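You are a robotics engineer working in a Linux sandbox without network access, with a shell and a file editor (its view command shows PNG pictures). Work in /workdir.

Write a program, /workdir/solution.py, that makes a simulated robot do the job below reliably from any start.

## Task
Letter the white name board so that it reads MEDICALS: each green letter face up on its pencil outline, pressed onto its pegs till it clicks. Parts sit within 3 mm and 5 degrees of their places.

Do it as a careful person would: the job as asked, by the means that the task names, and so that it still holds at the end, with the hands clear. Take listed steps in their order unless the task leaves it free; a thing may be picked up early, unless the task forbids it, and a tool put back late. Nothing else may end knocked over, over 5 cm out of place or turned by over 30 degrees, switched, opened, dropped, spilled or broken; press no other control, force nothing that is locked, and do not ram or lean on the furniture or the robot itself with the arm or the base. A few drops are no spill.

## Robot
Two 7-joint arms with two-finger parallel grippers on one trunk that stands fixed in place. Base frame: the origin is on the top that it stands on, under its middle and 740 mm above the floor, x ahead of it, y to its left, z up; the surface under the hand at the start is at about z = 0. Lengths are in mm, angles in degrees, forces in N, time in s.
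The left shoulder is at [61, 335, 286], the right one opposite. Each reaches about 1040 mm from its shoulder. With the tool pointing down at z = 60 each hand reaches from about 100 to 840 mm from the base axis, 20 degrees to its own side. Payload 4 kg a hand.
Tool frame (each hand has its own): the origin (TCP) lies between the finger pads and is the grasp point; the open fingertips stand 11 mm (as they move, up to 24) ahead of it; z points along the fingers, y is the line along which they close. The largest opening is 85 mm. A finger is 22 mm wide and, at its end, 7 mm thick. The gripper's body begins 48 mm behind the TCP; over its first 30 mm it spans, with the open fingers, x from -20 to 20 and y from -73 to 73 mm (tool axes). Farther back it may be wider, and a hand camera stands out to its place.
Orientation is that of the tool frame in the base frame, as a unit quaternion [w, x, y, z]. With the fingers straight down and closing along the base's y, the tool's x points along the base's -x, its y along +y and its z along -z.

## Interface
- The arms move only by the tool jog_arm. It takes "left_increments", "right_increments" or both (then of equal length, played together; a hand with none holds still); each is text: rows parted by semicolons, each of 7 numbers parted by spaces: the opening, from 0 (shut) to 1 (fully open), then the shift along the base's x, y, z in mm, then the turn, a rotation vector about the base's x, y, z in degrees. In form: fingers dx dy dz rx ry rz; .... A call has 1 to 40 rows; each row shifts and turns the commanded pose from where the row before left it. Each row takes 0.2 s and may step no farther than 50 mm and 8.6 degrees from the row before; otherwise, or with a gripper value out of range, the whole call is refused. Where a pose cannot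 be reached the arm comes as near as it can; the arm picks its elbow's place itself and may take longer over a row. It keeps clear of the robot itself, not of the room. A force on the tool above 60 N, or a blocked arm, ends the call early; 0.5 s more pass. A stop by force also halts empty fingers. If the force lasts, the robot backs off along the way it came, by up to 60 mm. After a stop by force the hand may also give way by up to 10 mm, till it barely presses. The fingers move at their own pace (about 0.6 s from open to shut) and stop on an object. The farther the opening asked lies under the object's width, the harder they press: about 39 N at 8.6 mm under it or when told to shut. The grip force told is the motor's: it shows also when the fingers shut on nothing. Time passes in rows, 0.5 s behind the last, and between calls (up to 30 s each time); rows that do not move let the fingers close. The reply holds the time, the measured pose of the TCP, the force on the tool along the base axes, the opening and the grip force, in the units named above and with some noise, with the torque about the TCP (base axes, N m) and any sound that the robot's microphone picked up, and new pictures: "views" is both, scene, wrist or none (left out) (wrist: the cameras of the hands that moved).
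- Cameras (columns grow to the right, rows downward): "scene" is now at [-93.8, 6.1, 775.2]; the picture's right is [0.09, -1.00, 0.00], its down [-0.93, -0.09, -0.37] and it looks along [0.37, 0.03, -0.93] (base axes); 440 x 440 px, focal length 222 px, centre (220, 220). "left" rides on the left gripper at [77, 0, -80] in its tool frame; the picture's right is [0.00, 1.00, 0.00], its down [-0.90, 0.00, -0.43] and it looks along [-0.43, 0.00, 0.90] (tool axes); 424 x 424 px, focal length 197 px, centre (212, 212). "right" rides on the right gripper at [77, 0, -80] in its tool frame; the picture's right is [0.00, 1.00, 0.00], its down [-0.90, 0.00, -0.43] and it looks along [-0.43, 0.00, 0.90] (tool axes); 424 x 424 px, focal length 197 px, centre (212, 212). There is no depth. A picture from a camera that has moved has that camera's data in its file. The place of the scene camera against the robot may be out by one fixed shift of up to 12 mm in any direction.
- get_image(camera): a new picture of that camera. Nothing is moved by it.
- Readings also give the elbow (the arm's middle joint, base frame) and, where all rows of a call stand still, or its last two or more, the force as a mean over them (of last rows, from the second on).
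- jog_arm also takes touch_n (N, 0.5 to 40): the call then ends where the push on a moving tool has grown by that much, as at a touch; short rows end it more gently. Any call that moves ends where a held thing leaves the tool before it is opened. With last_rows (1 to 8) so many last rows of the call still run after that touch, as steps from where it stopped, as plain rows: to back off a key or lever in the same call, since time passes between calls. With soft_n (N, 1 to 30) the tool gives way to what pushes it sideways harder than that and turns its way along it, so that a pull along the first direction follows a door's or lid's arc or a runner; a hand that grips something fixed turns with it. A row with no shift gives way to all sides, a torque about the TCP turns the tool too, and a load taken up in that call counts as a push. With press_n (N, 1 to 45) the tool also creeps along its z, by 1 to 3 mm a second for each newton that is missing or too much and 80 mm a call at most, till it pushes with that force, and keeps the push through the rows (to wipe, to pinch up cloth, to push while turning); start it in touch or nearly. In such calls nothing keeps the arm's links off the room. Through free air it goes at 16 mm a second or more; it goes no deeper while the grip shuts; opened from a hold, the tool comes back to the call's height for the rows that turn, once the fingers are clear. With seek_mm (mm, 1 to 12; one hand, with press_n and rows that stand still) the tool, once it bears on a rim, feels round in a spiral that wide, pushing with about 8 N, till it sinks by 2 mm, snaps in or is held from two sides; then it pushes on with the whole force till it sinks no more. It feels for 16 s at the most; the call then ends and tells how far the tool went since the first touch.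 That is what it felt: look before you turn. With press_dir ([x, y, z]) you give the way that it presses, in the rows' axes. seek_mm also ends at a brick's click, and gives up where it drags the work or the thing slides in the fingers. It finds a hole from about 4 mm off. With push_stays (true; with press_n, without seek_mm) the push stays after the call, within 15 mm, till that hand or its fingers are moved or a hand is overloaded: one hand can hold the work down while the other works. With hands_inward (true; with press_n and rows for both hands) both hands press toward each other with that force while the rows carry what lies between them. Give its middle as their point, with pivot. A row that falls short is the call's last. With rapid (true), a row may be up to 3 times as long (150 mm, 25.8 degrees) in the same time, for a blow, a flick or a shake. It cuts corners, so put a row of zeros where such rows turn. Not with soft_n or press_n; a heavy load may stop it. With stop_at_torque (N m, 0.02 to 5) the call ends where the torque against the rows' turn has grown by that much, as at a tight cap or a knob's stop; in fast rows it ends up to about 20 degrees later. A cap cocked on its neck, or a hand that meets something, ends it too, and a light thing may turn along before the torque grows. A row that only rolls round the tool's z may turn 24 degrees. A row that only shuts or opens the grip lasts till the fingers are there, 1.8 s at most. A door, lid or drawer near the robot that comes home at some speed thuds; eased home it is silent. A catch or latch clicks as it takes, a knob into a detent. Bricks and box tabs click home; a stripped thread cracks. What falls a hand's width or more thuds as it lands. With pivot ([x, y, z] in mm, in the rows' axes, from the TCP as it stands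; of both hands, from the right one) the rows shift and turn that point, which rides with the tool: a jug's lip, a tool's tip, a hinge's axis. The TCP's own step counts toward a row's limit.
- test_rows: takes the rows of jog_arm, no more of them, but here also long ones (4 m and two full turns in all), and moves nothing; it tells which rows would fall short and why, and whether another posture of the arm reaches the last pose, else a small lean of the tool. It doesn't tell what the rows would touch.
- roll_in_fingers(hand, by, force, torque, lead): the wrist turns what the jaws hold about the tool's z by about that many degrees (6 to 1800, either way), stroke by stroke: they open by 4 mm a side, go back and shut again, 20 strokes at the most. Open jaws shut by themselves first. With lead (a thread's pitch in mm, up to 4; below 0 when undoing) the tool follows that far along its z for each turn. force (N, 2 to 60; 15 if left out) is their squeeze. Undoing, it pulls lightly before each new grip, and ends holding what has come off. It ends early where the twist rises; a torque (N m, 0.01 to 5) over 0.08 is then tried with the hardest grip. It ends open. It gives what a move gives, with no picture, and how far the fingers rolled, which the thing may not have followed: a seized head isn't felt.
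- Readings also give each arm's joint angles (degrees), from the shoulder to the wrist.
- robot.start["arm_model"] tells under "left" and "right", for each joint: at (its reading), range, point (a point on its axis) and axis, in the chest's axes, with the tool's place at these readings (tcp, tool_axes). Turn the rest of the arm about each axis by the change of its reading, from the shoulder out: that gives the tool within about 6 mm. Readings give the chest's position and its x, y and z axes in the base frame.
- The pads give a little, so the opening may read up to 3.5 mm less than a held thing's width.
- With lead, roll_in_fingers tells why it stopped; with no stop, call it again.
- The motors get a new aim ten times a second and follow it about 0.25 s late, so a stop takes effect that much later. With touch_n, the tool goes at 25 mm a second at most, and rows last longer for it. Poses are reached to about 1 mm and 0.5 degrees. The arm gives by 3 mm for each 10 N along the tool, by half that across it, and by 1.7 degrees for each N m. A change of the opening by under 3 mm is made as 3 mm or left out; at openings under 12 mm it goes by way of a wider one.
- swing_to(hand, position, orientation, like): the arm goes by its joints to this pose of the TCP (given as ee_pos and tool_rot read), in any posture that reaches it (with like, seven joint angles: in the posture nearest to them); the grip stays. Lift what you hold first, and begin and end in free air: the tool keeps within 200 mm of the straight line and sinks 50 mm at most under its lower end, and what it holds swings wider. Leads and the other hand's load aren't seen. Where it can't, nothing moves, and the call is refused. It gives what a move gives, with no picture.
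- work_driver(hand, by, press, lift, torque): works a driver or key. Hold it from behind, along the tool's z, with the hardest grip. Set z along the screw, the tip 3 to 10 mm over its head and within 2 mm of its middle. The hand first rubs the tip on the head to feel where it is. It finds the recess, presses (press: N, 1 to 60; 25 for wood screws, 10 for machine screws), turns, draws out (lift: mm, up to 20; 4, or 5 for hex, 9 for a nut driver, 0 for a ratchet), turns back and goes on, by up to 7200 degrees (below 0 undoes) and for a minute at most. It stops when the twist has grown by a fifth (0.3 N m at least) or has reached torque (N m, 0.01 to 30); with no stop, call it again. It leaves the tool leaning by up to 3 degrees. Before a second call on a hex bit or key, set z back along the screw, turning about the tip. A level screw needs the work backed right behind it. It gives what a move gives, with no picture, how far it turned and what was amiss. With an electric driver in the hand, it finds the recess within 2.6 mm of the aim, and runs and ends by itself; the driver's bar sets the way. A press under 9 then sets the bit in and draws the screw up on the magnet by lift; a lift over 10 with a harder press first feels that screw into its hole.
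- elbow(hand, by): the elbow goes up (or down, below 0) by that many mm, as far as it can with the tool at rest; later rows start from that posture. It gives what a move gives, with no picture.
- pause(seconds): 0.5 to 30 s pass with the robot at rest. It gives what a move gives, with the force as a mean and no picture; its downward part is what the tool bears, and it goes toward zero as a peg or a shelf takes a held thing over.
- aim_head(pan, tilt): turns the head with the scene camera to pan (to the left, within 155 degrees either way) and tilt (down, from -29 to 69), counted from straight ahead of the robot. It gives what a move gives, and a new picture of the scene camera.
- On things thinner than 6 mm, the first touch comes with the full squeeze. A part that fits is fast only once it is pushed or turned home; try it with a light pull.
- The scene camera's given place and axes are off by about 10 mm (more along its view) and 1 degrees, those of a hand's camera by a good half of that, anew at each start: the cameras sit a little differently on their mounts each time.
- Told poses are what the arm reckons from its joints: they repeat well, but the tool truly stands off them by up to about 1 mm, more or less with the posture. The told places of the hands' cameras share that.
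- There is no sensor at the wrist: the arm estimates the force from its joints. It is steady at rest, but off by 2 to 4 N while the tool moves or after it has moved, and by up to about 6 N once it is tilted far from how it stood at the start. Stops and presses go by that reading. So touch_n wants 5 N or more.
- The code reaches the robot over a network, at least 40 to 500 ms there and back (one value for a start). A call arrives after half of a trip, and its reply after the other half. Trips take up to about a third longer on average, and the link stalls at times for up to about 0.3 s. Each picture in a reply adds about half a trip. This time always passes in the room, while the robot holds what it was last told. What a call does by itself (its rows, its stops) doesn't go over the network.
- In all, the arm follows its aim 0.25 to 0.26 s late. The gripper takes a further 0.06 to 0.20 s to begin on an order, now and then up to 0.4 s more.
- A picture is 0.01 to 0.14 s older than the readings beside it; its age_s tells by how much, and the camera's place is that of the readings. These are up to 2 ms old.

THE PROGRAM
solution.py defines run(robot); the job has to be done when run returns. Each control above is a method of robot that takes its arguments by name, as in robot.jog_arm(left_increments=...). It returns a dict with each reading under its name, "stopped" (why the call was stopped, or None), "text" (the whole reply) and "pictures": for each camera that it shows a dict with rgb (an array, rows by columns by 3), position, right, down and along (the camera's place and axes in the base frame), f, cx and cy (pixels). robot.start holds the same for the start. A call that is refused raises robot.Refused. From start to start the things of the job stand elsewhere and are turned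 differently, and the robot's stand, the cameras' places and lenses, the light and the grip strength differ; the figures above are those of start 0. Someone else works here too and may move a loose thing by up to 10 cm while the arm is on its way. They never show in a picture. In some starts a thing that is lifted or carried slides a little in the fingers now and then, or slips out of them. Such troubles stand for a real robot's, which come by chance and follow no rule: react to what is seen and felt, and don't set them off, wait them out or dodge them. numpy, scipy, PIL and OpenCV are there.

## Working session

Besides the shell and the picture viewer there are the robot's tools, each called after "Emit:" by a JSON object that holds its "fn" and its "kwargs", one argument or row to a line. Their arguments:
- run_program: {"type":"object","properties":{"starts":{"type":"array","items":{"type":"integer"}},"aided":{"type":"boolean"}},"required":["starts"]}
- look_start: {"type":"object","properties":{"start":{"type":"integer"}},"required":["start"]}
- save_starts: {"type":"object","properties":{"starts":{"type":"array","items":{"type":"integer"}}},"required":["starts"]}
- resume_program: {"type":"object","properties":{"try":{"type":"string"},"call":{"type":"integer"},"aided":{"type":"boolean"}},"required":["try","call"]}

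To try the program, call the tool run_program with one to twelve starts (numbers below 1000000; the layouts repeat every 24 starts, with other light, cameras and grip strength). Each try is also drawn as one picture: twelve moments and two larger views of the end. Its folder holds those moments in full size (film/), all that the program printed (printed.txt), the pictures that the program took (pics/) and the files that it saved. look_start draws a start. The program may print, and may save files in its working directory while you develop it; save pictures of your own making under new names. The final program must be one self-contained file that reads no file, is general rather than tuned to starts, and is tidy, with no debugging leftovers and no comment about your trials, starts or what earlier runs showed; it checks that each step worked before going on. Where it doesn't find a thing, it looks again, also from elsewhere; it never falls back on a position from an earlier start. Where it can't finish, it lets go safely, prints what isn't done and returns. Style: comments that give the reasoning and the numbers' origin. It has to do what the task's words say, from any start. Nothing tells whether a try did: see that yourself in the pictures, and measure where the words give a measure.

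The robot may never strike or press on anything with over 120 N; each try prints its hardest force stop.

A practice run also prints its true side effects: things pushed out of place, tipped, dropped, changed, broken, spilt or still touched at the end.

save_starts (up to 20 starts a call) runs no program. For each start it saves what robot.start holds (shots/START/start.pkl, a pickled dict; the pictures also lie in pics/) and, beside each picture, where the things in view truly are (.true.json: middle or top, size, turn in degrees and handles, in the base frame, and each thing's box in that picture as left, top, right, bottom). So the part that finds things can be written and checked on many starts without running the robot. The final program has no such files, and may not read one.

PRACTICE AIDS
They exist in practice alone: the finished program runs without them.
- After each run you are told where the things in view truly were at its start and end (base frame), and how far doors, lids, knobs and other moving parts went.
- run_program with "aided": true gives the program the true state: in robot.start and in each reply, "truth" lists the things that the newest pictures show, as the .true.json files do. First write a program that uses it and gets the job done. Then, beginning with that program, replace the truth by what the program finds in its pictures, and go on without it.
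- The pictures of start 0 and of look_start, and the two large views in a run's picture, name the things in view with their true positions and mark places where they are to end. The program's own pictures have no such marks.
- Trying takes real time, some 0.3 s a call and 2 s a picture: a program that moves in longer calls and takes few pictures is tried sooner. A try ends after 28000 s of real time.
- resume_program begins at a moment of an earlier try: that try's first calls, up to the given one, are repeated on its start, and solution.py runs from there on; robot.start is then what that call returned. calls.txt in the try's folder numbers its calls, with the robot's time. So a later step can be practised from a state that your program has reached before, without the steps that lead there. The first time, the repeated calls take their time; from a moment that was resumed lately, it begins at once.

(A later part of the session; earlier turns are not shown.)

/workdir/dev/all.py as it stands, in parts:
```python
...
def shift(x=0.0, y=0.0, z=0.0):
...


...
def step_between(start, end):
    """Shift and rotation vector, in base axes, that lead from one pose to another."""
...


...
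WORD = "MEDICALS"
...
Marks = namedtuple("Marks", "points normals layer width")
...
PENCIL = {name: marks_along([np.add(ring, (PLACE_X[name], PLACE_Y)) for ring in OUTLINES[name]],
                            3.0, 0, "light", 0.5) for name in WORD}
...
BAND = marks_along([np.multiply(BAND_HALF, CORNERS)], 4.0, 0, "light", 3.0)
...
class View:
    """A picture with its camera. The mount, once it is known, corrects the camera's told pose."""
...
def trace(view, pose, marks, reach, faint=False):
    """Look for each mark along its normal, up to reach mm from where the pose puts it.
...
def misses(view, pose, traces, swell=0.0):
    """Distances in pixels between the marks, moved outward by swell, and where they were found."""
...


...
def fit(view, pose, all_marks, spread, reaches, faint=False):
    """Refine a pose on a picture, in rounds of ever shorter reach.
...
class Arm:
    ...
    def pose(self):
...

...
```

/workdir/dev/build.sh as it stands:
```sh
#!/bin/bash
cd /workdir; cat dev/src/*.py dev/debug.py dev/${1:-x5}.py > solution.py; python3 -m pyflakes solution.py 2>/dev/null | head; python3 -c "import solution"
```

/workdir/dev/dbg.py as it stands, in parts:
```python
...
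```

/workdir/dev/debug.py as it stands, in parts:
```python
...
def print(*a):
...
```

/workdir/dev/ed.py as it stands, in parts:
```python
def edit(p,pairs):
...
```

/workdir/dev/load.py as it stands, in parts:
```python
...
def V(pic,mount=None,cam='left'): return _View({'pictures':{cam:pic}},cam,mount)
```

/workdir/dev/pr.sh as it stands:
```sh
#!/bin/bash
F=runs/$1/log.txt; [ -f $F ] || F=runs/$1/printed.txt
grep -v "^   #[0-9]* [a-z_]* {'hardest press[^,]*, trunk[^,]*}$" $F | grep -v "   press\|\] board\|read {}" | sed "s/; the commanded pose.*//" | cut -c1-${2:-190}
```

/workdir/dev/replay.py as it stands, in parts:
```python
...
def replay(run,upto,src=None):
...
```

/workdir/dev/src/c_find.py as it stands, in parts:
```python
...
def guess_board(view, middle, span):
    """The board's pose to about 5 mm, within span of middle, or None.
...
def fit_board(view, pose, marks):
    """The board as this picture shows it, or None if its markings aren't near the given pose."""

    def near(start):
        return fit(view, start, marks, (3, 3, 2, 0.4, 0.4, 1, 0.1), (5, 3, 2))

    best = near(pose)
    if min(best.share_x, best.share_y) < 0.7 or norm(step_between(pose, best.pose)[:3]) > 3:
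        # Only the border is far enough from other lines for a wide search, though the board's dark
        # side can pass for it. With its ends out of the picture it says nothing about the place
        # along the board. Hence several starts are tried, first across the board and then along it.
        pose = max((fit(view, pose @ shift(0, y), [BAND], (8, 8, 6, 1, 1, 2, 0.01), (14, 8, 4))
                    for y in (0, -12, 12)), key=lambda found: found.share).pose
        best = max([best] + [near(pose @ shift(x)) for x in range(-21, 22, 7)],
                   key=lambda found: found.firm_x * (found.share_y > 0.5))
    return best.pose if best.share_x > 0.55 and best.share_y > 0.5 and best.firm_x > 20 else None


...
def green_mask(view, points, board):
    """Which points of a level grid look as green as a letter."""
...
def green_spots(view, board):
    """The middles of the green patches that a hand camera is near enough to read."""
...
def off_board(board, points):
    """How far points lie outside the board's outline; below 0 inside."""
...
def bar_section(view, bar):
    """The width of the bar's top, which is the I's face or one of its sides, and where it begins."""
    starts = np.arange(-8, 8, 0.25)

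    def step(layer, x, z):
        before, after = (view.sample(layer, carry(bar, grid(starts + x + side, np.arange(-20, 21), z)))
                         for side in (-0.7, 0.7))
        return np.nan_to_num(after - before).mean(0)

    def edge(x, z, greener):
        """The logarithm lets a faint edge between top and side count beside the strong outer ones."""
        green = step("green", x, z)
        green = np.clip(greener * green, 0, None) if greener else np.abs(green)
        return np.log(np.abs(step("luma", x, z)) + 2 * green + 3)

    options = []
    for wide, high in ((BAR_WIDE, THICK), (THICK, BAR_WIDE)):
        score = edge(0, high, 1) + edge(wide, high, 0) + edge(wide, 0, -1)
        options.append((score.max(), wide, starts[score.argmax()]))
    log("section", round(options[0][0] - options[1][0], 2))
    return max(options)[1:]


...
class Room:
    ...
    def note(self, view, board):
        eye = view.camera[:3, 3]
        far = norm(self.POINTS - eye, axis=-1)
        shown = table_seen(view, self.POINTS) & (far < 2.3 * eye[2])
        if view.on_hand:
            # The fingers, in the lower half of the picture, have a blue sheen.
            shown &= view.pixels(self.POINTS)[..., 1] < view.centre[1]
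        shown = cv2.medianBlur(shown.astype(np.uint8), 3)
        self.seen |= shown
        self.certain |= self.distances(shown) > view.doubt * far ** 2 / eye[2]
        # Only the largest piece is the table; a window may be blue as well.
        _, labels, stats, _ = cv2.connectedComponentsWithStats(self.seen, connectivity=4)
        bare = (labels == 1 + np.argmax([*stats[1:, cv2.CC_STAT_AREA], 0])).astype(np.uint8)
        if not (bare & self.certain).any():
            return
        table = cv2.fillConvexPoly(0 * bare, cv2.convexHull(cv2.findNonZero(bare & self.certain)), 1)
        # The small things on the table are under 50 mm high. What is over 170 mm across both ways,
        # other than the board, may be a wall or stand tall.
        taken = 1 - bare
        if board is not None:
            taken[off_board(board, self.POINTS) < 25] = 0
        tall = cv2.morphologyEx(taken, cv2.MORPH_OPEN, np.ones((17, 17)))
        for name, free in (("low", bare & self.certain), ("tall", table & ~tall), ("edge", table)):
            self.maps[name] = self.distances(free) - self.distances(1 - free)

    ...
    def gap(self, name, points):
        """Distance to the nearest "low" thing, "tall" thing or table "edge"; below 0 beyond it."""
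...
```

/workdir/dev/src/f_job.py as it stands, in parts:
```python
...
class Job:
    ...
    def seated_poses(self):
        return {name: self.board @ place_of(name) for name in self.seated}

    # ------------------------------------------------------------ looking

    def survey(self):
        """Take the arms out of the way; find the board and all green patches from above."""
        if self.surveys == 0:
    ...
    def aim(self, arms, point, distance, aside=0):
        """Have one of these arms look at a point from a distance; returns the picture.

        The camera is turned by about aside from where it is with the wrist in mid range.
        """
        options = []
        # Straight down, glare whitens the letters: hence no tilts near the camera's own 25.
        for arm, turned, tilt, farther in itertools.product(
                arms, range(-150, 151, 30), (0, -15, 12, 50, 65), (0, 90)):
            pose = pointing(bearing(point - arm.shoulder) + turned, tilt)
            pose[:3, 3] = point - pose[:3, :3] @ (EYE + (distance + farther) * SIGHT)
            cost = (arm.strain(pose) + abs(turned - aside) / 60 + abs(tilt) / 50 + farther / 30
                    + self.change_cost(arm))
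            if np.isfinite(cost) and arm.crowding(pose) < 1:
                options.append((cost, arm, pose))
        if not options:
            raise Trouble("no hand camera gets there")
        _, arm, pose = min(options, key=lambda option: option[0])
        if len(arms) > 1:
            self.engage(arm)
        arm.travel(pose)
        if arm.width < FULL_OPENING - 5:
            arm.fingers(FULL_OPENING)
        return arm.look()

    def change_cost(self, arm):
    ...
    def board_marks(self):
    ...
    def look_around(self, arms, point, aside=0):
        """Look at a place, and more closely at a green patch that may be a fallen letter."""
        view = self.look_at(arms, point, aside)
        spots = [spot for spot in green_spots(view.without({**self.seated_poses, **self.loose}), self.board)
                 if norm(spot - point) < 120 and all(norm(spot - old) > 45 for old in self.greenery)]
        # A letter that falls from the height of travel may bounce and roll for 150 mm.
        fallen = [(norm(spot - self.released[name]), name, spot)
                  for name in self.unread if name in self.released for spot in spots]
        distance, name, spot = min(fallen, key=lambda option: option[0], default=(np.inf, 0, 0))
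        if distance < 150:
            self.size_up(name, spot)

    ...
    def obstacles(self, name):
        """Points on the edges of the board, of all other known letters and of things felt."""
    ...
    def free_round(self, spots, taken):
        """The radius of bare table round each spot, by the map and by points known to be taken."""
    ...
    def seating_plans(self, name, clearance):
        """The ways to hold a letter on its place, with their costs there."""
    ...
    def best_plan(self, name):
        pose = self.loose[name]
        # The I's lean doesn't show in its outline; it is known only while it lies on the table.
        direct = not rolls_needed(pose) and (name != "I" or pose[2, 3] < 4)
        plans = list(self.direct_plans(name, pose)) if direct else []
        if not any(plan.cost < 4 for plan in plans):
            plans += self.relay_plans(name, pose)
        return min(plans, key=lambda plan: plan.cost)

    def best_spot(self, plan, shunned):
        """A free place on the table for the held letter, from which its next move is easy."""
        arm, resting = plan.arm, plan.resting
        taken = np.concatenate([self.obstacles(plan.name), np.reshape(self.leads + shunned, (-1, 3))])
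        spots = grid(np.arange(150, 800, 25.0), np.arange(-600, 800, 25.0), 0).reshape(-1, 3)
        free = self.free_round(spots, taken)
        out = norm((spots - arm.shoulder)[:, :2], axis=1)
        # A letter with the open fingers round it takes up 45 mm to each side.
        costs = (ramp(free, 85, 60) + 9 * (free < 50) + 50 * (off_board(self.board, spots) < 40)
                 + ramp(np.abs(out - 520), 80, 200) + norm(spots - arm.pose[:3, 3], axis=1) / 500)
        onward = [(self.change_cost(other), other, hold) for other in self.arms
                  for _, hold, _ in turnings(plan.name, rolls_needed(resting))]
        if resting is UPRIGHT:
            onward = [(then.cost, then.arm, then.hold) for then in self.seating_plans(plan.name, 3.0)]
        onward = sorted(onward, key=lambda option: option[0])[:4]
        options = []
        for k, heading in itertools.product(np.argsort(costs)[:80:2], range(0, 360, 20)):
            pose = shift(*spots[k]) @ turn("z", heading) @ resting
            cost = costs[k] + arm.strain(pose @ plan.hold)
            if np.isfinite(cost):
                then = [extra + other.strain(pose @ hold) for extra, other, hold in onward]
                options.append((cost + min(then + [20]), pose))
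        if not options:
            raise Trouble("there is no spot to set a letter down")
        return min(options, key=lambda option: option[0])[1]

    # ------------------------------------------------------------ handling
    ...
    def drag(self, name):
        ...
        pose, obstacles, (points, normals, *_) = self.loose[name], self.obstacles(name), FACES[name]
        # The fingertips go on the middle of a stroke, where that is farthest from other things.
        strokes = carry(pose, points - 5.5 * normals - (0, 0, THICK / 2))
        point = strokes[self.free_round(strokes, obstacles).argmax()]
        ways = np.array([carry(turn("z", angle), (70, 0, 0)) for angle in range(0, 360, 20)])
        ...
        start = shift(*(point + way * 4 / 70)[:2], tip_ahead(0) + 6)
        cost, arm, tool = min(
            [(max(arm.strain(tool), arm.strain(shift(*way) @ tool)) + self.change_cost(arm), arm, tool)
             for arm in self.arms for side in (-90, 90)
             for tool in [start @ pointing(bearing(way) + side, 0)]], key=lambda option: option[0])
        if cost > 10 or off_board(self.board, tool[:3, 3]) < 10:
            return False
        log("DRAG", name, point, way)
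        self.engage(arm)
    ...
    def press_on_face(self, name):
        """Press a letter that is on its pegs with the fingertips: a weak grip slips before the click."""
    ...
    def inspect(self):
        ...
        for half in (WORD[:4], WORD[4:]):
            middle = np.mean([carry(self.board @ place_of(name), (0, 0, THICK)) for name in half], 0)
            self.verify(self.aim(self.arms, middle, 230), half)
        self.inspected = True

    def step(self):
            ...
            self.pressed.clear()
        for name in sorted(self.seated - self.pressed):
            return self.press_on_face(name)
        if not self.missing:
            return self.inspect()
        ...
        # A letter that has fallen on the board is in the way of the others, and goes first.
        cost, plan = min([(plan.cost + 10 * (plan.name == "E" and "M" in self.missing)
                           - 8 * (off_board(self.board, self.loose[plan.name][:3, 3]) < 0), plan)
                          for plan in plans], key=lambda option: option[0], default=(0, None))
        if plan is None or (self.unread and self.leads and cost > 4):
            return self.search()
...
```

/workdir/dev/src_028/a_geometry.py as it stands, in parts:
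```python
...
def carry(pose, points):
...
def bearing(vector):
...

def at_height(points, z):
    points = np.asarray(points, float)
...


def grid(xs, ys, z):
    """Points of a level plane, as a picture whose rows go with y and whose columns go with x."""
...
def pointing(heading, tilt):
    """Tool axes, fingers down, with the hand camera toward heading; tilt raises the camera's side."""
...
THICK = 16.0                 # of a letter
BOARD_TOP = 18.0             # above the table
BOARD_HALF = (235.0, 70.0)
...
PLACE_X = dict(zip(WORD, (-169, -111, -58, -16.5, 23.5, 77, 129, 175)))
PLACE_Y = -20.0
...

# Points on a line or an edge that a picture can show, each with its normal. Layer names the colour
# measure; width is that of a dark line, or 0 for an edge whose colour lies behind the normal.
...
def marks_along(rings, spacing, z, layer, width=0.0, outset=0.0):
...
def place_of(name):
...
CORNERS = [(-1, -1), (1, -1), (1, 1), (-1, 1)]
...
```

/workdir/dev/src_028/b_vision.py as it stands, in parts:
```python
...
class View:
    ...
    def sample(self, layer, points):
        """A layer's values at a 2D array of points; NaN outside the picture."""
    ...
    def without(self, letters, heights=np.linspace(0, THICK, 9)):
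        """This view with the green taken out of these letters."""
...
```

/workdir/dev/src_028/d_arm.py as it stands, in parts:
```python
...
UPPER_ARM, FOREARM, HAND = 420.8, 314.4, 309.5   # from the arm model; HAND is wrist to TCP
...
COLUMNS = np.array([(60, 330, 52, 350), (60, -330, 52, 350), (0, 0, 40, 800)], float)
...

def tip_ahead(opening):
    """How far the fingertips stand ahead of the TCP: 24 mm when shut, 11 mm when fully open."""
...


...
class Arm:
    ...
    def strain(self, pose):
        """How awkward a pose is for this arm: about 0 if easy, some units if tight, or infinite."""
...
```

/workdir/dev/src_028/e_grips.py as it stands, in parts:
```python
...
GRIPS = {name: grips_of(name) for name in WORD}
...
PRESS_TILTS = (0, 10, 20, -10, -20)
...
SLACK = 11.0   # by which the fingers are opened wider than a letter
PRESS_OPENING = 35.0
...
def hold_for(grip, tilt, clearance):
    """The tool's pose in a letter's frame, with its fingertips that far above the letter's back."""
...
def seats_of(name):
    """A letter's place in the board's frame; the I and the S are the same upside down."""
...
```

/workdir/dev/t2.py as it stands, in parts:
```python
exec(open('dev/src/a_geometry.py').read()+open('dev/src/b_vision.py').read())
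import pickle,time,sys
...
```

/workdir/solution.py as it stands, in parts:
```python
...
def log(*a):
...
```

View /workdir/dev/v.png

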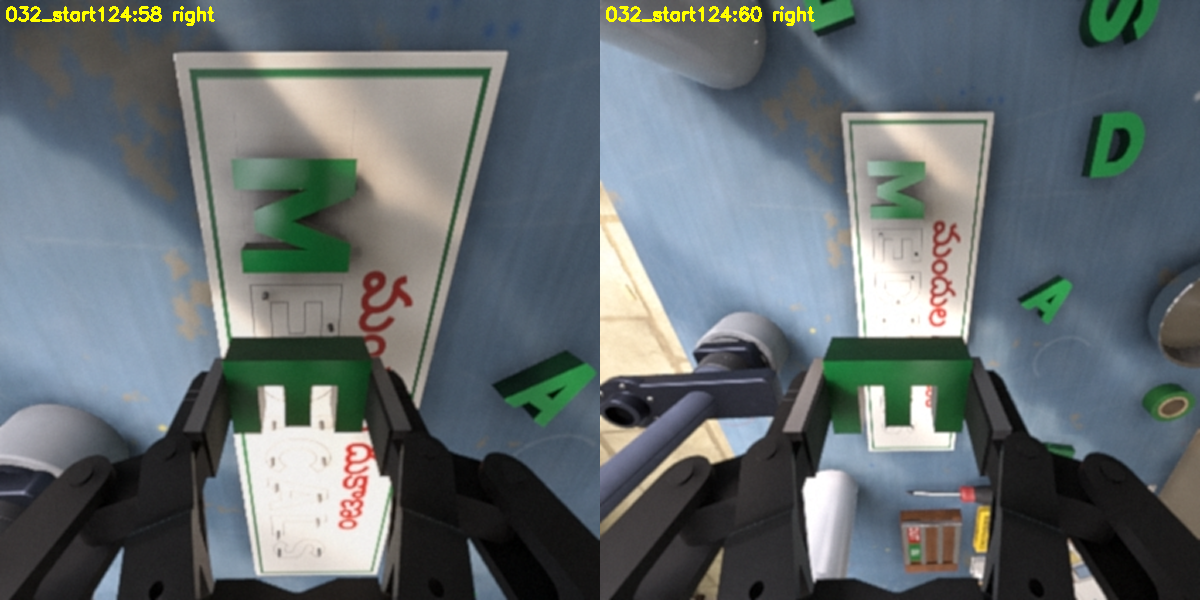

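```bash
cd /workdir; cat dev/load.py; cat dev/t43.py; cat dev/replay.py | head -60; dev/pr.sh 032_start124 220 | sed -n 1,60p
```

```text
import glob,pickle,time,sys,json
sys.path.insert(0,'/workdir/dev')
_src=''.join(open(f).read() for f in sorted(glob.glob('/workdir/dev/src/*.py')))
open('/workdir/dev/all.py','w').write(_src)
exec(compile(_src,'/workdir/dev/all.py','exec'))
from dbg import *
np.set_printoptions(precision=2,suppress=True,linewidth=170)
def shot(s):
    p=pickle.load(open(f'/workdir/shots/{s}/start.pkl','rb')); T={}
    for c in ('scene','left','right'):
        d=json.load(open(f'/workdir/shots/{s}/pics/000_{c}.true.json'))
        for t in (d['things'] if isinstance(d,dict) else d): T[t['name']]=t
    return p,T
import re,os
def log(*a): pass
def runlog(run):
    f=f'/workdir/runs/{run}/log.txt'
    return open(f if os.path.exists(f) else f'/workdir/runs/{run}/printed.txt').read()
def mounts(run):
    return {h:nudge(np.array(v.split(),float)) for h,v in re.findall(r'calibrated (\w+) \[([^\]]*)\]',runlog(run))}
def calls(run): return pickle.load(open(f'/workdir/runs/{run}/calls.pkl','rb'))
def handviews(run):
    M=mounts(run); T={}
    for i,(n,kw,r) in enumerate(calls(run)):
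        if not isinstance(r,dict): continue
        now={t['name']:t for t in r.get('truth') or []}; T={**T,**now}
        if n=='get_image' and kw['camera'] in M:
            p=r['pictures'][kw['camera']]
            yield i,p,V(p,M[kw['camera']]),T,now

_View=View
def V(pic,mount=None,cam='left'): return _View({'pictures':{cam:pic}},cam,mount)
exec(open('dev/load.py').read())
D=pickle.load(open('dev/boards2.pkl','rb')); rng=np.random.default_rng(0)
G=[];B=[]
near=lambda v,p,m: fit(v,p,m,(3,3,2,.4,.4,1,.1),(5,3,2))
for k,(run,i,p,mount,board,w,miss,none) in enumerate(D):
    if mount is not None and k%5: continue
    v=V(p,mount); marks=[BAND]+[Marks(*x) for x in w]+[PENCIL[n] for n in miss]
    fs=[near(v,board@shift(x,y),marks) for x,y in ([(0,0)] if mount is not None else [(0,0),(6,0),(-6,0),(0,6),(0,-6),(6,6),(-6,-6),(6,-6),(-6,6)])]
    f=max(fs,key=lambda f:f.share); f=near(v,f.pose,marks)
    G.append((f.share_x,f.share_y,f.firm_x,k,mount is None,len(w)))
    for _ in range(3):
        d=rng.choice([-1,1])*rng.uniform(6,20)
        g=near(v,f.pose@shift(rng.normal(),d),marks)
        if norm(step_between(f.pose,g.pose)[:3])>2: B.append((g.share_x,g.share_y,g.firm_x,k,mount is None,d))
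G=np.array(G);B=np.array(B)
print(len(G));print(G[np.argsort(G[:,1])][:12]);print(G[np.argsort(G[:,0])][:8]);print(np.percentile(G[:,:2],[5,25,50],axis=0))
B=B[(B[:,0]>.55)&(B[:,2]>20)];print(len(B));print(B[np.argsort(-B[:,1])][:12])
"""replay(run, upto) -> (namespace, job): runs the run's own solution.py on its recorded replies till call upto."""
import pickle,sys,builtins,numpy as np
class Stop(BaseException): pass
class Refused(Exception): pass
def replay(run,upto,src=None):
    C=pickle.load(open(f'/workdir/runs/{run}/calls.pkl','rb'))
    class R:
        start=C[0][2]; i=0
        def __getattr__(s,name):
            def call(**kw):
                R.i+=1
                if R.i>=upto: raise Stop()
                n,k,r=C[R.i]
                assert n==name,(R.i,n,name)
                if isinstance(r,str): raise Refused(r)
                return r
            return call
    R.Refused=Refused
    text=open(src or f'/workdir/runs/{run}/solution.py').read().split('# ================= development only')[0]
    ns={'log':lambda *a:None,'print':lambda *a:None}
    exec(compile(text,'sol','exec'),ns)
    jobs=[]; J=ns['Job']; init=J.__init__
    def i2(s,r): init(s,r); jobs.append(s)
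    J.__init__=i2
    try: ns['run'](R())
    except Stop: pass
    return ns,jobs[0],C
   POSTURE [-17.9  -1.2 -17.2  79.   -0.3  90.2   0.5] [ 0.   -1.6   0.   79.46  0.   90.14 -0.  ]
[5 t17] leads [[399.0, -308.0], [473.0, -253.0], [377.0, -193.0], [511.0, -163.0], [620.0, -148.0], [415.0, 34.0], [444.0, 209.0], [421.0, 307.0], [172.0, 333.0], [205.0, -558.0]]
[7 t22] BOARD [-13.63   8.94   6.41   0.6    0.09   0.37]
[9 t27] BOARD [ 2.41 -1.97  6.69  0.21  0.54 -0.03]
[11 t34] BOARD [-2.32  3.48  8.12  0.31 -0.66  0.01]
[11 t34] calibrated right [ 0.47 -6.57  5.69 -0.49  0.2   0.24] [223.31  19.14  18.    -0.    -0.   -92.78] 0.22679141225660854
[11 t34] holes M -0.0
[11 t34] holes A -0.01
[11 t34] read {'A': ([400.6, 45.4, 0.0], 0)}
[11 t34] holes A 0.0
[11 t34] holes D -0.01
[11 t34] holes E -0.05
[13 t41] holes C -0.01
[13 t41] section -1.29
[13 t41] holes I 0.09
[13 t41] holes E -0.01
[13 t41] holes M -0.03
[13 t41] read {'I': ([462.4, -252.9, 6.2], 90), 'E': ([362.8, -182.9, 0.0], 0), 'M': ([497.0, -152.5, 0.0], 0)}
[13 t41] PLAN I right 0.0 Grip(x=0, y=0, heading=0, width=54, pressing=inf) False tilt 60
[16 t46] section -1.98
[16 t46] holes I 0.42
[16 t46] holes E -0.01
[16 t46] read {'I': ([465.2, -238.2, 6.2], 90)}
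[16 t46] hover I [  2.74  14.74   0.    -0.     0.   180.  ]
[16 t46] PLAN A right 0.33 Grip(x=-9, y=0, heading=180, width=54, pressing=0) True tilt 0
[19 t52] holes A -0.01
[19 t52] read {'A': ([400.7, 45.0, 0.0], 0)}
[19 t52] hover A [ 0.07 -0.47  0.    0.    0.   -0.  ]
[21 t58] grip A 54.0 54
   #22 jog_arm {'stopped': 'stopped in row 5 (right hand): the held thing left the tool
Trouble: the A slipped out of the fingers
[27 t70] section -1.25
[27 t70] holes I 0.16
[27 t70] holes M -0.02
[27 t70] holes A -0.01
[27 t70] holes D -0.0
[27 t70] read {'A': ([394.2, 53.7, 0.0], 0), 'D': ([429.4, 217.9, 0.0], 0)}
[27 t70] PLAN M right 0.94 Grip(x=0, y=0, heading=90, width=52, pressing=0) True tilt 0
[30 t78] section -1.39
[30 t78] holes I 0.26
[30 t78] holes E -0.01
[30 t78] holes M -0.05
[30 t78] read {'M': ([496.7, -153.0, 0.0], 0)}
[30 t78] hover M [-0.34 -0.51  0.    0.    0.    0.02]
[32 t84] grip M 52.1 52
[35 t94] hand M 0.93 0.96 1.00 [ 0.   -0.18  0.22  0.    0.    0.  ]
[35 t94] miss M [  0.07  -0.25 -43.77   0.04   0.05  -0.  ]
[37 t97] hand M 0.91 0.96 1.00 [-0.    0.    0.38 -0.   -0.    0.  ]
[37 t97] miss M [ 0.84 -0.22  0.38  0.05 -0.14 -0.01]
[39 t101] touch M [-0.14  0.22  1.62  0.18  0.02  0.13] 2.4
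   #46 jog_arm {'heard': 'snap'}
[50 t115] lies M 0.93 [ 0.38 -0.02 -0.01 -0.05 -0.95  0.03]
[50 t115] PLAN E right 0.57 Grip(x=-2, y=0, heading=180, width=54, pressing=0) True tilt 0
[53 t121] holes C -0.05
[53 t121] section -2.5
[53 t121] holes I -0.02
[53 t121] holes E -0.02
[53 t121] read {'I': ([465.8, -237.4, 6.2], 90), 'E': ([363.0, -183.0, 0.0], 0)}
[53 t121] hover E [ 0.14 -0.09  0.    0.    0.    0.05]
[55 t127] grip E 54.0 54
```

```bash
cd /workdir; cat > dev/t50.py <<'E'
import sys; sys.path.insert(0,'dev')
from replay import *
np.set_printoptions(precision=2,suppress=True,linewidth=170)
ns,job,C=replay('032_start124',58)
globals().update({k:v for k,v in ns.items() if k!='print'})
for i in (58,60):
    v=View(C[i][2],'right',job.arms[1].mount)
    marks=job.board_marks()
    f=fit(v,job.board,marks,(3,3,2,.4,.4,1,.1),(5,3,2))
    print(i,f[1:],step_between(job.board,f.pose))
    for m in marks:
        t=trace(v,f.pose,m,2); off=misses(v,f.pose,[t]) if len(t.points) else np.zeros(0)
        print('  ',m.layer,m.width,len(m.points),len(t.points),(np.abs(off)<.8).sum(),t.shown)
    print(guess_board(v,job.board[:2,3],130))
E
python3 dev/t50.py
```

```text
58 (np.float64(0.5507692307692308), np.float64(0.46487583282217515), np.float64(0.7782208483757828), np.float64(141.97008543052863)) [-0.52 -0.06  0.09  0.03  0.01  0.  ]
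   light 3.0 288 197 197 [ 31. 195.]
   red 0.0 276 220 216 [ 92.59 143.41]
   light 0.5 86 71 71 [32. 54.]
   light 0.5 65 1 1 [6.39 5.61]
   light 0.5 40 1 1 [29.  6.]
   light 0.5 42 8 6 [19.75 22.25]
   light 0.5 70 13 12 [46.83 23.17]
   light 0.5 54 17 16 [33. 21.]
   light 0.5 54 20 17 [13.83 36.17]
[[ -0.05   1.     0.   223.78]
 [ -1.    -0.05   0.    19.58]
 [  0.     0.     1.    18.  ]
 [  0.     0.     0.     1.  ]]
60 (np.float64(0.32), np.float64(0.46509929885861284), np.float64(0.637692974657669), np.float64(73.43950564838335)) [-0.4  -0.03 -0.74  0.06 -0.08  0.02]
   light 3.0 288 177 177 [ 31. 168.]
   red 0.0 276 80 78 [56.58 82.42]
   light 0.5 86 33 33 [29. 53.]
   light 0.5 65 18 18 [11.06 15.94]
   light 0.5 40 3 3 [0. 3.]
   light 0.5 42 0 0 [5.45 2.55]
   light 0.5 70 0 0 [6.3 2.7]
   light 0.5 54 3 3 [ 8. 16.]
   light 0.5 54 2 1 [ 9.51 29.49]
[[ -0.05   1.     0.   223.78]
 [ -1.    -0.05   0.    19.58]
 [  0.     0.     1.    18.  ]
 [  0.     0.     0.     1.  ]]
```

```bash
cd /workdir; cat > dev/t51.py <<'E'
exec(open('dev/load.py').read())
D=pickle.load(open('dev/boards2.pkl','rb')); rng=np.random.default_rng(0)
G=[];B=[]
near=lambda v,p,m: fit(v,p,m,(3,3,2,.4,.4,1,.1),(5,3,2))
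print(len(D))
for k,(run,i,p,mount,board,w,miss,none) in enumerate(D):
    if mount is None or k%4: continue
    v=V(p,mount); marks=[BAND]+[Marks(*x) for x in w]+[PENCIL[n] for n in miss]
    f=near(v,board,marks)
    G.append((f.share_x,f.share_y,f.firm_x,k))
    for _ in range(5):
        d=rng.choice([-1,1])*rng.uniform(7,70)
        g=near(v,f.pose@shift(d),marks)
        if norm(step_between(f.pose,g.pose)[:3])>2: B.append((g.share_x,g.share_y,g.firm_x,k,f.share_x,f.firm_x,d))
G=np.array(G);B=np.array(B)
print(len(G));print(G[np.argsort(G[:,0])][:12]);print(np.percentile(G[:,:3],[1,5,25,50],axis=0))
B=B[(B[:,1]>.5)&(B[:,2]>20)];print(len(B));print(B[np.argsort(-B[:,0])][:15]); print(np.percentile(B[:,0],[50,90,99]))
E
time python3 dev/t51.py
```

```text
1099
243
[[   0.54    0.81   92.98  408.  ]
 [   0.58    0.62   54.06  112.  ]
 [   0.63    0.83   97.96  440.  ]
 [   0.63    0.73   71.41  516.  ]
 [   0.64    0.93  132.37 1080.  ]
 [   0.65    0.83  168.24 1012.  ]
 [   0.65    0.7   110.22  372.  ]
 [   0.66    0.71  127.46 1084.  ]
 [   0.66    0.66   52.83  116.  ]
 [   0.68    0.85  157.44  224.  ]
 [   0.68    0.9    56.51  384.  ]
 [   0.68    0.82   84.48 1096.  ]]
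[[  0.63   0.66  52.62]
 [  0.69   0.72  68.03]
 [  0.8    0.83 121.08]
 [  0.86   0.88 197.02]]
204
[[   0.38    0.57   78.61  964.      0.92  251.34  -59.71]
 [   0.36    0.62   29.   1036.      0.94  153.31   55.04]
 [   0.35    0.52   56.24  512.      0.86  131.83    9.05]
 [   0.33    0.56   50.51  512.      0.86  131.83   -7.97]
 [   0.33    0.68   30.16 1036.      0.94  153.31   53.28]
 [   0.33    0.68   30.16 1036.      0.94  153.31   48.63]
 [   0.33    0.59   20.83  148.      0.94  137.44   69.29]
 [   0.32    0.74   28.43  460.      0.76   67.94   15.61]
 [   0.31    0.58   81.71 1068.      0.86  233.46   -8.73]
 [   0.31    0.61   51.17  356.      0.97  163.2   -43.66]
 [   0.3     0.63   34.85 1056.      0.78   93.56  -41.47]
 [   0.3     0.56   50.31  620.      0.88  194.69  -59.15]
 [   0.29    0.53   51.25  908.      0.87  151.15  -12.9 ]
 [   0.29    0.56   42.59  444.      0.72  101.08   15.37]
 [   0.29    0.61   49.8   884.      0.9   174.47   61.44]]
[0.19 0.27 0.35]
real	1m37.890s
user	1m37.399s
sys	0m0.640s
```

```bash
cd /workdir; cp -r dev/src dev/src_032; cat dev/ed.py; cat > dev/final.sh <<'E'
#!/bin/bash
cd /workdir
cat dev/src/*.py | grep -v -E '^\s*(if [^:]*: )?log\(' > solution.py
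python3 -m pyflakes solution.py | head; python3 -c "import solution"
awk 'length>100{print FILENAME": "FNR": "length}' solution.py | head -80
grep -n "log(" solution.py
E
chmod +x dev/final.sh; dev/final.sh >/dev/null; awk 'length>100{print FNR": "$0}' solution.py; python3 -m pyflakes --version; python3 -m pycodestyle --version; python3 -m flake8 --version
```

```text
def edit(p,pairs):
    p='/workdir/dev/src/'+p
    s=open(p).read()
    for old,new in pairs:
        assert s.count(old)==1,(p,old)
        s=s.replace(old,new)
    open(p,'w').write(s)
79:     """Tool axes, fingers down, with the hand camera toward heading; tilt raises the camera's side."""
179: RIM = marks_along([np.subtract(BOARD_HALF, inset) * CORNERS for inset in (0, 15)], 3, 0, None).points
221:         """Which points a hand camera shows above its fingers, or between them when they are open."""
227:         """The pixels that these letters, given with their poses, take up at these heights in them."""
232:                 cv2.fillPoly(mask, [np.round(ring * 8).astype(np.int32) for ring in rings], 1, shift=3)
310:         shown &= np.nan_to_num(view.sample("light", spots) - view.sample("green", spots)).max(1) > 70
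500:     # The median is the table with the camera's cast. Its grain adds up to 0.06, a letter 0.1 in glare.
628:     """The width of the bar's top, which is the I's face or one of its sides, and where it begins."""
632:         before, after = (view.sample(layer, carry(bar, grid(starts + x + side, np.arange(-20, 21), z)))
637:         """The logarithm lets a faint edge between top and side count beside the strong outer ones."""
734:     # One picture tells little about depth and lean, so they are taken to be right unless it objects.
765:         if found.share > needed and found.share_x > 0.8 and norm(step_between(expected, found.pose)) < most:
801:         table = cv2.fillConvexPoly(0 * bare, cv2.convexHull(cv2.findNonZero(bare & self.certain)), 1)
884:         pose[:3, :3] = Rotation.from_quat(np.roll(self.reply[self.hand + "_tool_rot"], -1)).as_matrix()
917:         at_shoulder = np.arccos((UPPER_ARM ** 2 + span ** 2 - FOREARM ** 2) / (2 * UPPER_ARM * span))
923:         q5, q6 = bearing(z_axis @ forearm), np.degrees(np.arccos(np.clip(z_axis @ forearm[:, 2], -1, 1)))
933:         apart = norm(centres[:, None, :2] - COLUMNS[:, :2], axis=-1) - radii[:, None] - COLUMNS[:, 2]
937:         tall = np.where(bottoms < 300, self.room.gap("tall", centres), self.room.gap("edge", centres))
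939:         # Touching a wall costs more than any detour; but the map may have gaps, so it isn't ruled out.
947:         if q is None or abs(q[0]) > 150 or not 14 < q[3] < 143 or abs(q[5]) > 112 or abs(q[6]) > 162:
1021:         """The worst of a swing, in which all joints turn evenly from one set of angles to another."""
1146:     return [(0, side * (grip.width + SLACK + 12) / 2, tip_ahead(grip.width) - 10) for side in (-1, 1)]
1152:         # By its ends, or by face and back. On its edge, a letter other than the I is up to 61 mm long.
1258:                 if off_board(self.board, point) > 0 and all(norm(point - lead) > 40 for lead in self.leads):
1346:             # What was read before at this place, or as this letter elsewhere, was wrong or has moved.
1388:         spots = [spot for spot in green_spots(view.without({**self.seated_poses, **self.loose}), self.board)
1389:                  if norm(spot - point) < 120 and all(norm(spot - old) > 45 for old in self.greenery)]
1403:         points = grid(spot[0] + steps, spot[1] + steps, BOARD_TOP * (off_board(self.board, spot) < 0))
1409:             foot &= green_mask(view.without({**self.seated_poses, **self.loose}, [0]), points, self.board)
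1456:         for arm, grip, tilt, seat in itertools.product(self.arms, grips, PRESS_TILTS, seats_of(name)):
1485:             # On its edge it is tall enough to be gripped higher than the board, should that be near.
1504:         taken = np.concatenate([self.obstacles(plan.name), np.reshape(self.leads + shunned, (-1, 3))])
1514:             onward = [(then.cost, then.arm, then.hold) for then in self.seating_plans(plan.name, 3.0)]
1530:         """Pick a letter up. Tells whether it did; if the letter lies elsewhere, it is to plan anew."""
1572:         if abs(arm.width - plan.grip.width + 0.5) > (plan.grip.width / 2 if plan.seat is None else 3):
1589:         way = ways[sum(self.free_round(point + part * ways, obstacles) for part in (0.5, 1)).argmax()]
1593:             [(max(arm.strain(tool), arm.strain(shift(*way) @ tool)) + self.change_cost(arm), arm, tool)
1677:             # Low down, shade and letters may hide the markings; then the sight from above has to do.
1725:         """Press a letter that is on its pegs with the fingertips: a weak grip slips before the click."""
1727:         options = [(arm.strain(tool) + grip.pressing + abs(tilt) / 5 + self.change_cost(arm), arm, tool)
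1773:             middle = np.mean([carry(self.board @ place_of(name), (0, 0, THICK)) for name in half], 0)
python3.13: No module named pyflakes
python3.13: No module named pyflakes
python3.13: No module named pycodestyle
python3.13: No module named flake8
```

```bash
cd /workdir; cat > /tmp/tidy1.py <<'E'
exec(open('/workdir/dev/ed.py').read())
edit('a_geometry.py',[
('''"""Tool axes, fingers down, with the hand camera toward heading; tilt raises the camera's side."""''',
 '''"""Tool axes, fingers down, with the camera toward heading; tilt raises the camera's side."""'''),
('''RIM = marks_along([np.subtract(BOARD_HALF, inset) * CORNERS for inset in (0, 15)], 3, 0, None).points''',
 '''# Two rings of points that stand for the board where fingers have to keep off it.
RIM = marks_along([np.subtract(BOARD_HALF, inset) * CORNERS for inset in (0, 15)], 3, 0, "").points'''),
('''# Points on a line or an edge that a picture can show''','''# Points on a line or an edge that a picture can show'''),
])
edit('b_vision.py',[
('''"""Which points a hand camera shows above its fingers, or between them when they are open."""''',
 '''"""Which points a hand camera shows above its fingers, or between the open ones."""'''),
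('''"""The pixels that these letters, given with their poses, take up at these heights in them."""''',
 '''"""The pixels that letters, given with their poses, take up at these heights in them."""'''),
('''                cv2.fillPoly(mask, [np.round(ring * 8).astype(np.int32) for ring in rings], 1, shift=3)
''','''                eighths = [np.round(ring * 8).astype(np.int32) for ring in rings]
                cv2.fillPoly(mask, eighths, 1, shift=3)
'''),
('''        shown &= np.nan_to_num(view.sample("light", spots) - view.sample("green", spots)).max(1) > 70
''','''        whiteness = np.nan_to_num(view.sample("light", spots) - view.sample("green", spots))
        shown &= whiteness.max(1) > 70
'''),
])
edit('c_find.py',[
('''    return best.pose if best.share_x > 0.55 and best.share_y > 0.5 and best.firm_x > 20 else None
''','''    # At a wrong place along the board, up to 0.38 of the marks meet some line by chance. At the
    # right one, sunlight may wash out half of the pencil lines.
    return best.pose if best.share_x > 0.43 and best.share_y > 0.5 and best.firm_x > 20 else None
'''),
('''    # The median is the table with the camera's cast. Its grain adds up to 0.06, a letter 0.1 in glare.
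''','''    # The median is the table with the camera's cast. Grain adds up to 0.06; a letter adds 0.1 even
    # in glare.
'''),
('''"""The width of the bar's top, which is the I's face or one of its sides, and where it begins."""''',
 '''"""The width of the bar's top, which is the I's face or a side of it, and where it begins."""'''),
('''    starts = np.arange(-8, 8, 0.25)
''','''    starts, along = np.arange(-8, 8, 0.25), np.arange(-20, 21)
'''),
('''carry(bar, grid(starts + x + side, np.arange(-20, 21), z)))''','''carry(bar, grid(starts + x + side, along, z)))'''),
('''"""The logarithm lets a faint edge between top and side count beside the strong outer ones."""''',
 '''"""The logarithm lets a faint edge between top and side count beside the outer ones."""'''),
('''    # One picture tells little about depth and lean, so they are taken to be right unless it objects.
''','''    # One picture tells little about depth and lean, so they count as right unless it objects.
'''),
('''        if found.share > needed and found.share_x > 0.8 and norm(step_between(expected, found.pose)) < most:
''','''        slid = norm(step_between(expected, found.pose))
        if found.share > needed and found.share_x > 0.8 and slid < most:
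'''),
('''        if not (bare & self.certain).any():
            return
        table = cv2.fillConvexPoly(0 * bare, cv2.convexHull(cv2.findNonZero(bare & self.certain)), 1)
''','''        sure = bare & self.certain
        if not sure.any():
            return
        table = cv2.fillConvexPoly(np.zeros_like(bare), cv2.convexHull(cv2.findNonZero(sure)), 1)
'''),
('''(("low", bare & self.certain), ("tall"''','''(("low", sure), ("tall"'''),
])
edit('d_arm.py',[
('''        pose[:3, :3] = Rotation.from_quat(np.roll(self.reply[self.hand + "_tool_rot"], -1)).as_matrix()
''','''        w, x, y, z = self.reply[self.hand + "_tool_rot"]
        pose[:3, :3] = Rotation.from_quat((x, y, z, w)).as_matrix()
'''),
('''        at_shoulder = np.arccos((UPPER_ARM ** 2 + span ** 2 - FOREARM ** 2) / (2 * UPPER_ARM * span))
        at_wrist = np.arccos((FOREARM ** 2 + span ** 2 - UPPER_ARM ** 2) / (2 * FOREARM * span))
''','''        excess = UPPER_ARM ** 2 - FOREARM ** 2
        at_shoulder = np.arccos((span ** 2 + excess) / (2 * UPPER_ARM * span))
        at_wrist = np.arccos((span ** 2 - excess) / (2 * FOREARM * span))
'''),
('''        q5, q6 = bearing(z_axis @ forearm), np.degrees(np.arccos(np.clip(z_axis @ forearm[:, 2], -1, 1)))
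''','''        q5 = bearing(z_axis @ forearm)
        q6 = np.degrees(np.arccos(np.clip(z_axis @ forearm[:, 2], -1, 1)))
'''),
('''        apart = norm(centres[:, None, :2] - COLUMNS[:, :2], axis=-1) - radii[:, None] - COLUMNS[:, 2]
        own = np.maximum(apart, bottoms[:, None] - COLUMNS[:, 3]).min()
''','''        apart = norm(centres[:, None, :2] - COLUMNS[:, :2], axis=-1) - COLUMNS[:, 2]
        own = np.maximum(apart - radii[:, None], bottoms[:, None] - COLUMNS[:, 3]).min()
'''),
('''        tall = np.where(bottoms < 300, self.room.gap("tall", centres), self.room.gap("edge", centres))
        low = np.where(bottoms < 50, self.room.gap("low", centres) - radii, np.inf)
        # Touching a wall costs more than any detour; but the map may have gaps, so it isn't ruled out.
''','''        gap = self.room.gap
        tall = np.where(bottoms < 300, gap("tall", centres), gap("edge", centres))
        low = np.where(bottoms < 50, gap("low", centres) - radii, np.inf)
        # Nearing a wall costs more than any detour; but the map may err, so it isn't ruled out.
'''),
('''        if q is None or abs(q[0]) > 150 or not 14 < q[3] < 143 or abs(q[5]) > 112 or abs(q[6]) > 162:
''','''        if q is None or not 14 < q[3] < 143 or (np.abs(q[[0, 5, 6]]) > (150, 112, 162)).any():
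'''),
('''"""The worst of a swing, in which all joints turn evenly from one set of angles to another."""''',
 '''"""The worst of a swing, in which all joints turn evenly from start to end."""'''),
])
edit('e_grips.py',[
('''    return [(0, side * (grip.width + SLACK + 12) / 2, tip_ahead(grip.width) - 10) for side in (-1, 1)]
''','''    middle = (grip.width + SLACK + 12) / 2
    return [(0, side * middle, tip_ahead(grip.width) - 10) for side in (-1, 1)]
'''),
('''        # By its ends, or by face and back. On its edge, a letter other than the I is up to 61 mm long.
''','''        # By its ends, or by face and back. On its edge, any letter but the I is up to 61 mm long.
'''),
])
edit('f_job.py',[
('''                if off_board(self.board, point) > 0 and all(norm(point - lead) > 40 for lead in self.leads):
''','''                if off_board(self.board, point) > 0 and away_from(point, self.leads, 40):
'''),
('''            # What was read before at this place, or as this letter elsewhere, was wrong or has moved.
''','''            # What was read at this place, or as this letter elsewhere, was wrong or has moved.
'''),
('''        spots = [spot for spot in green_spots(view.without({**self.seated_poses, **self.loose}), self.board)
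                 if norm(spot - point) < 120 and all(norm(spot - old) > 45 for old in self.greenery)]
''','''        spots = [spot for spot in green_spots(view.without(self.known_poses), self.board)
                 if norm(spot - point) < 120 and away_from(spot, self.greenery, 45)]
'''),
('''        points = grid(spot[0] + steps, spot[1] + steps, BOARD_TOP * (off_board(self.board, spot) < 0))
''','''        base = BOARD_TOP if off_board(self.board, spot) < 0 else 0.0
        points = grid(spot[0] + steps, spot[1] + steps, base)
'''),
('''green_mask(view.without({**self.seated_poses, **self.loose}, [0]), points, self.board)''','''green_mask(view.without(self.known_poses, [0]), points, self.board)'''),
('''        return {name: self.board @ place_of(name) for name in self.seated}
''','''        return {name: self.board @ place_of(name) for name in self.seated}

    @property
    def known_poses(self):
        return {**self.seated_poses, **self.loose}
'''),
('''        for arm, grip, tilt, seat in itertools.product(self.arms, grips, PRESS_TILTS, seats_of(name)):
''','''        seats = seats_of(name)
        for arm, grip, tilt, seat in itertools.product(self.arms, grips, PRESS_TILTS, seats):
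'''),
('''            # On its edge it is tall enough to be gripped higher than the board, should that be near.
''','''            # On its edge it is tall enough to be gripped above the board, should that be near.
'''),
('''        taken = np.concatenate([self.obstacles(plan.name), np.reshape(self.leads + shunned, (-1, 3))])
''','''        taken = np.vstack([self.obstacles(plan.name), *self.leads, *shunned])
'''),
('''            onward = [(then.cost, then.arm, then.hold) for then in self.seating_plans(plan.name, 3.0)]
''','''            onward = [(then.cost, then.arm, then.hold)
                      for then in self.seating_plans(plan.name, 3.0)]
'''),
('''"""Pick a letter up. Tells whether it did; if the letter lies elsewhere, it is to plan anew."""''',
 '''"""Pick a letter up. Tells whether it did; a letter that has moved needs a new plan."""'''),
('''        if abs(arm.width - plan.grip.width + 0.5) > (plan.grip.width / 2 if plan.seat is None else 3):
''','''        allowed = plan.grip.width / 2 if plan.seat is None else 3
        if abs(arm.width - plan.grip.width + 0.5) > allowed:
'''),
('''        way = ways[sum(self.free_round(point + part * ways, obstacles) for part in (0.5, 1)).argmax()]
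''','''        free = sum(self.free_round(point + part * ways, obstacles) for part in (0.5, 1))
        way = ways[free.argmax()]
'''),
('''        cost, arm, tool = min(
            [(max(arm.strain(tool), arm.strain(shift(*way) @ tool)) + self.change_cost(arm), arm, tool)
             for arm in self.arms for side in (-90, 90)
             for tool in [start @ pointing(bearing(way) + side, 0)]], key=lambda option: option[0])
''','''        options = []
        for arm, side in itertools.product(self.arms, (-90, 90)):
            tool = start @ pointing(bearing(way) + side, 0)
            cost = max(arm.strain(tool), arm.strain(shift(*way) @ tool)) + self.change_cost(arm)
            options.append((cost, arm, tool))
        cost, arm, tool = cheapest(options)
'''),
('''            # Low down, shade and letters may hide the markings; then the sight from above has to do.
''','''            # Low down, shade and letters may hide the markings; then the last sight has to do.
'''),
('''        """Press a letter that is on its pegs with the fingertips: a weak grip slips before the click."""
        # At this opening the fingertips land on the middles of its outer strokes.
        options = [(arm.strain(tool) + grip.pressing + abs(tilt) / 5 + self.change_cost(arm), arm, tool)
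                   for arm, grip, tilt in itertools.product(self.arms, GRIPS[name], PRESS_TILTS)
                   for tool in [self.board @ place_of(name)
                                @ hold_for(grip._replace(width=PRESS_OPENING), tilt, THICK)]]
        cost, arm, tool = min(options, key=lambda option: option[0])
''','''        """Press a letter home with the fingertips, since a weak grip slips before the click."""
        options = []
        for arm, grip, tilt in itertools.product(self.arms, GRIPS[name], PRESS_TILTS):
            # At this opening the fingertips land on the middles of its outer strokes.
            hold = hold_for(grip._replace(width=PRESS_OPENING), tilt, THICK)
            tool = self.board @ place_of(name) @ hold
            cost = arm.strain(tool) + grip.pressing + abs(tilt) / 5 + self.change_cost(arm)
            options.append((cost, arm, tool))
        cost, arm, tool = cheapest(options)
'''),
('''            middle = np.mean([carry(self.board @ place_of(name), (0, 0, THICK)) for name in half], 0)
''','''            middle = carry(self.board, (np.mean([PLACE_X[name] for name in half]), PLACE_Y, THICK))
'''),
('''_, arm, pose = min(options, key=lambda option: option[0])''','''_, arm, pose = cheapest(options)'''),
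('''min(fallen, key=lambda option: option[0], default=(np.inf, 0, 0))''','''cheapest(fallen, default=(np.inf, None, None))'''),
('''return min(plans, key=lambda plan: plan.cost)''','''return cheapest(plans)'''),
('''return min(options, key=lambda option: option[0])[1]''','''return cheapest(options)[1]'''),
('''        cost, plan = min([(plan.cost + 10 * (plan.name == "E" and "M" in self.missing)
                           - 8 * (off_board(self.board, self.loose[plan.name][:3, 3]) < 0), plan)
                          for plan in plans], key=lambda option: option[0], default=(0, None))
''','''        options = [(plan.cost + 10 * (plan.name == "E" and "M" in self.missing)
                    - 8 * (off_board(self.board, self.loose[plan.name][:3, 3]) < 0), plan)
                   for plan in plans]
        cost, plan = cheapest(options, default=(0, None))
'''),
])
edit('d_arm.py',[
('''        return min(options, key=lambda option: option[0])
''','''        return cheapest(options)
'''),
('''def tip_ahead(opening):''','''def cheapest(options, **default):
    """Of tuples that begin with a cost, the one with the lowest."""
    return min(options, key=lambda option: option[0], **default)


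def tip_ahead(opening):'''),
])
edit('a_geometry.py',[
('''def at_height(points, z):''','''def away_from(point, others, distance):
    return all(norm(point - other) > distance for other in others)


def at_height(points, z):'''),
])
E
python3 /tmp/tidy1.py && dev/final.sh; wc -l solution.py
```

```text
650:        return np.log(np.abs(step("luma", x, z)) + 2 * green + 3)
1871 solution.py
python3.13: No module named pyflakes
```

```bash
cd /workdir; sed -i 's#^python3 -m pyflakes solution.py | head; #python3 dev/lint.py solution.py; #; s#^grep -n "log(" solution.py#grep -n " log(" solution.py#' dev/final.sh; cat > dev/lint.py <<'E'
import ast,sys,symtable,builtins,re
src=open(sys.argv[1]).read(); tree=ast.parse(src)
top=symtable.symtable(src,'s','exec')
glob={s.get_name() for s in top.get_symbols() if s.is_assigned() or s.is_imported() or s.is_namespace()}
loads={n.id for n in ast.walk(tree) if isinstance(n,ast.Name) and isinstance(n.ctx,ast.Load)}
attrs={n.attr for n in ast.walk(tree) if isinstance(n,ast.Attribute) and isinstance(n.ctx,ast.Load)}
for g in sorted(glob-loads-{'run'}): print('unused global',g)
def walk(t):
    for s in t.get_symbols():
        if s.is_global() and s.is_referenced() and s.get_name() not in glob and not hasattr(builtins,s.get_name()): print('undefined',s.get_name(),t.get_name())
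    for c in t.get_children(): walk(c)
walk(top)
for f in ast.walk(tree):
    if isinstance(f,ast.FunctionDef):
        st={n.id for n in ast.walk(f) if isinstance(n,ast.Name) and isinstance(n.ctx,ast.Store)}|{a.arg for a in f.args.args}
        ld={n.id for n in ast.walk(f) if isinstance(n,ast.Name) and isinstance(n.ctx,ast.Load)}
        for u in st-ld-{'_','self'}: print('unused local',u,f.name)
    if isinstance(f,ast.ClassDef):
        for m in f.body:
            if isinstance(m,ast.FunctionDef) and m.name not in attrs and not m.name.startswith('__'): print('unused method',m.name)
for a in {n.attr for n in ast.walk(tree) if isinstance(n,ast.Attribute) and isinstance(n.ctx,ast.Store)}-attrs: print('unused attr',a)
E
dev/final.sh; tail -35 solution.py
```

```text
        if not plan.arm.calibrated:
            return self.engage(plan.arm)
        self.attempts[plan.name] += 1
        if plan.cost > BLOCKED and self.drag(plan.name):
            return None
        self.engage(plan.arm)
        if not self.fetch(plan):
            return None
        if plan.seat is None:
            return self.set_down()
        plan.arm.shun(self.board @ plan.seat @ plan.hold, 0.7)
        return self.seat()

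    def finish(self):
        """Leave nothing in the fingers, and take the hands away."""
        for action in [self.recover] * 3 + [arm.park for arm in self.arms]:
            try:
                if self.holding or action != self.recover:
                    action()
            except (Trouble, ValueError, self.robot.Refused) as trouble:
                print("At the end:", trouble)


def run(robot):
    job = Job(robot)
    # Without troubles the job takes about 20 steps and one survey.
    for _ in range(150):
        if (job.inspected and not job.undone and not job.link.popped) or job.surveys > 8:
            break
        try:
            job.step()
        except (Trouble, ValueError, robot.Refused) as trouble:
            print("Trouble:", trouble)
    job.finish()
    print(f"Not done: {' '.join(job.undone)}" if job.undone else f"The board reads {WORD}.")
```

```bash
cd /workdir; cat > /tmp/tidy2.py <<'E'
exec(open('/workdir/dev/ed.py').read())
s=open('/workdir/dev/src/f_job.py').read()
i=s.index('    def finish(self):')
s=s[:i]+'''    def attempt(self, action):
        """Run an action. A trouble in it is told, and left for the next step to deal with."""
        try:
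            action()
        except (Trouble, ValueError, self.robot.Refused) as trouble:
            # A ValueError means that a fit or a choice had nothing to go on.
            if isinstance(trouble, ValueError): log("EXC", traceback.format_exc())
            print("Trouble:", trouble)

    def finish(self):
        """Leave nothing in the fingers, and take the hands away."""
        # The third recovery lays the letter down wherever the hand is.
        for _ in range(3):
            if self.holding:
                self.attempt(self.recover)
        for arm in self.arms:
            self.attempt(arm.park)


def run(robot):
    job = Job(robot)
    # Without troubles the job takes about 20 steps and one survey.
    for _ in range(150):
        if job.done or job.surveys > 8:
            break
        job.attempt(job.step)
    job.finish()
    print(f"Not done: {' '.join(job.undone)}" if job.undone else f"The board reads {WORD}.")
'''
open('/workdir/dev/src/f_job.py','w').write(s)
edit('f_job.py',[
('''        for name in sorted(self.seated - self.pressed):
            return self.press_on_face(name)
''','''        unpressed = sorted(self.seated - self.pressed)
        if unpressed:
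            return self.press_on_face(unpressed[0])
'''),
('''    @property
    def seated_poses(self):''','''    @property
    def done(self):
        return self.inspected and not self.undone and not self.link.popped

    @property
    def seated_poses(self):'''),
])
E
python3 /tmp/tidy2.py && dev/final.sh; dev/build.sh
```

```text
(no output)
```

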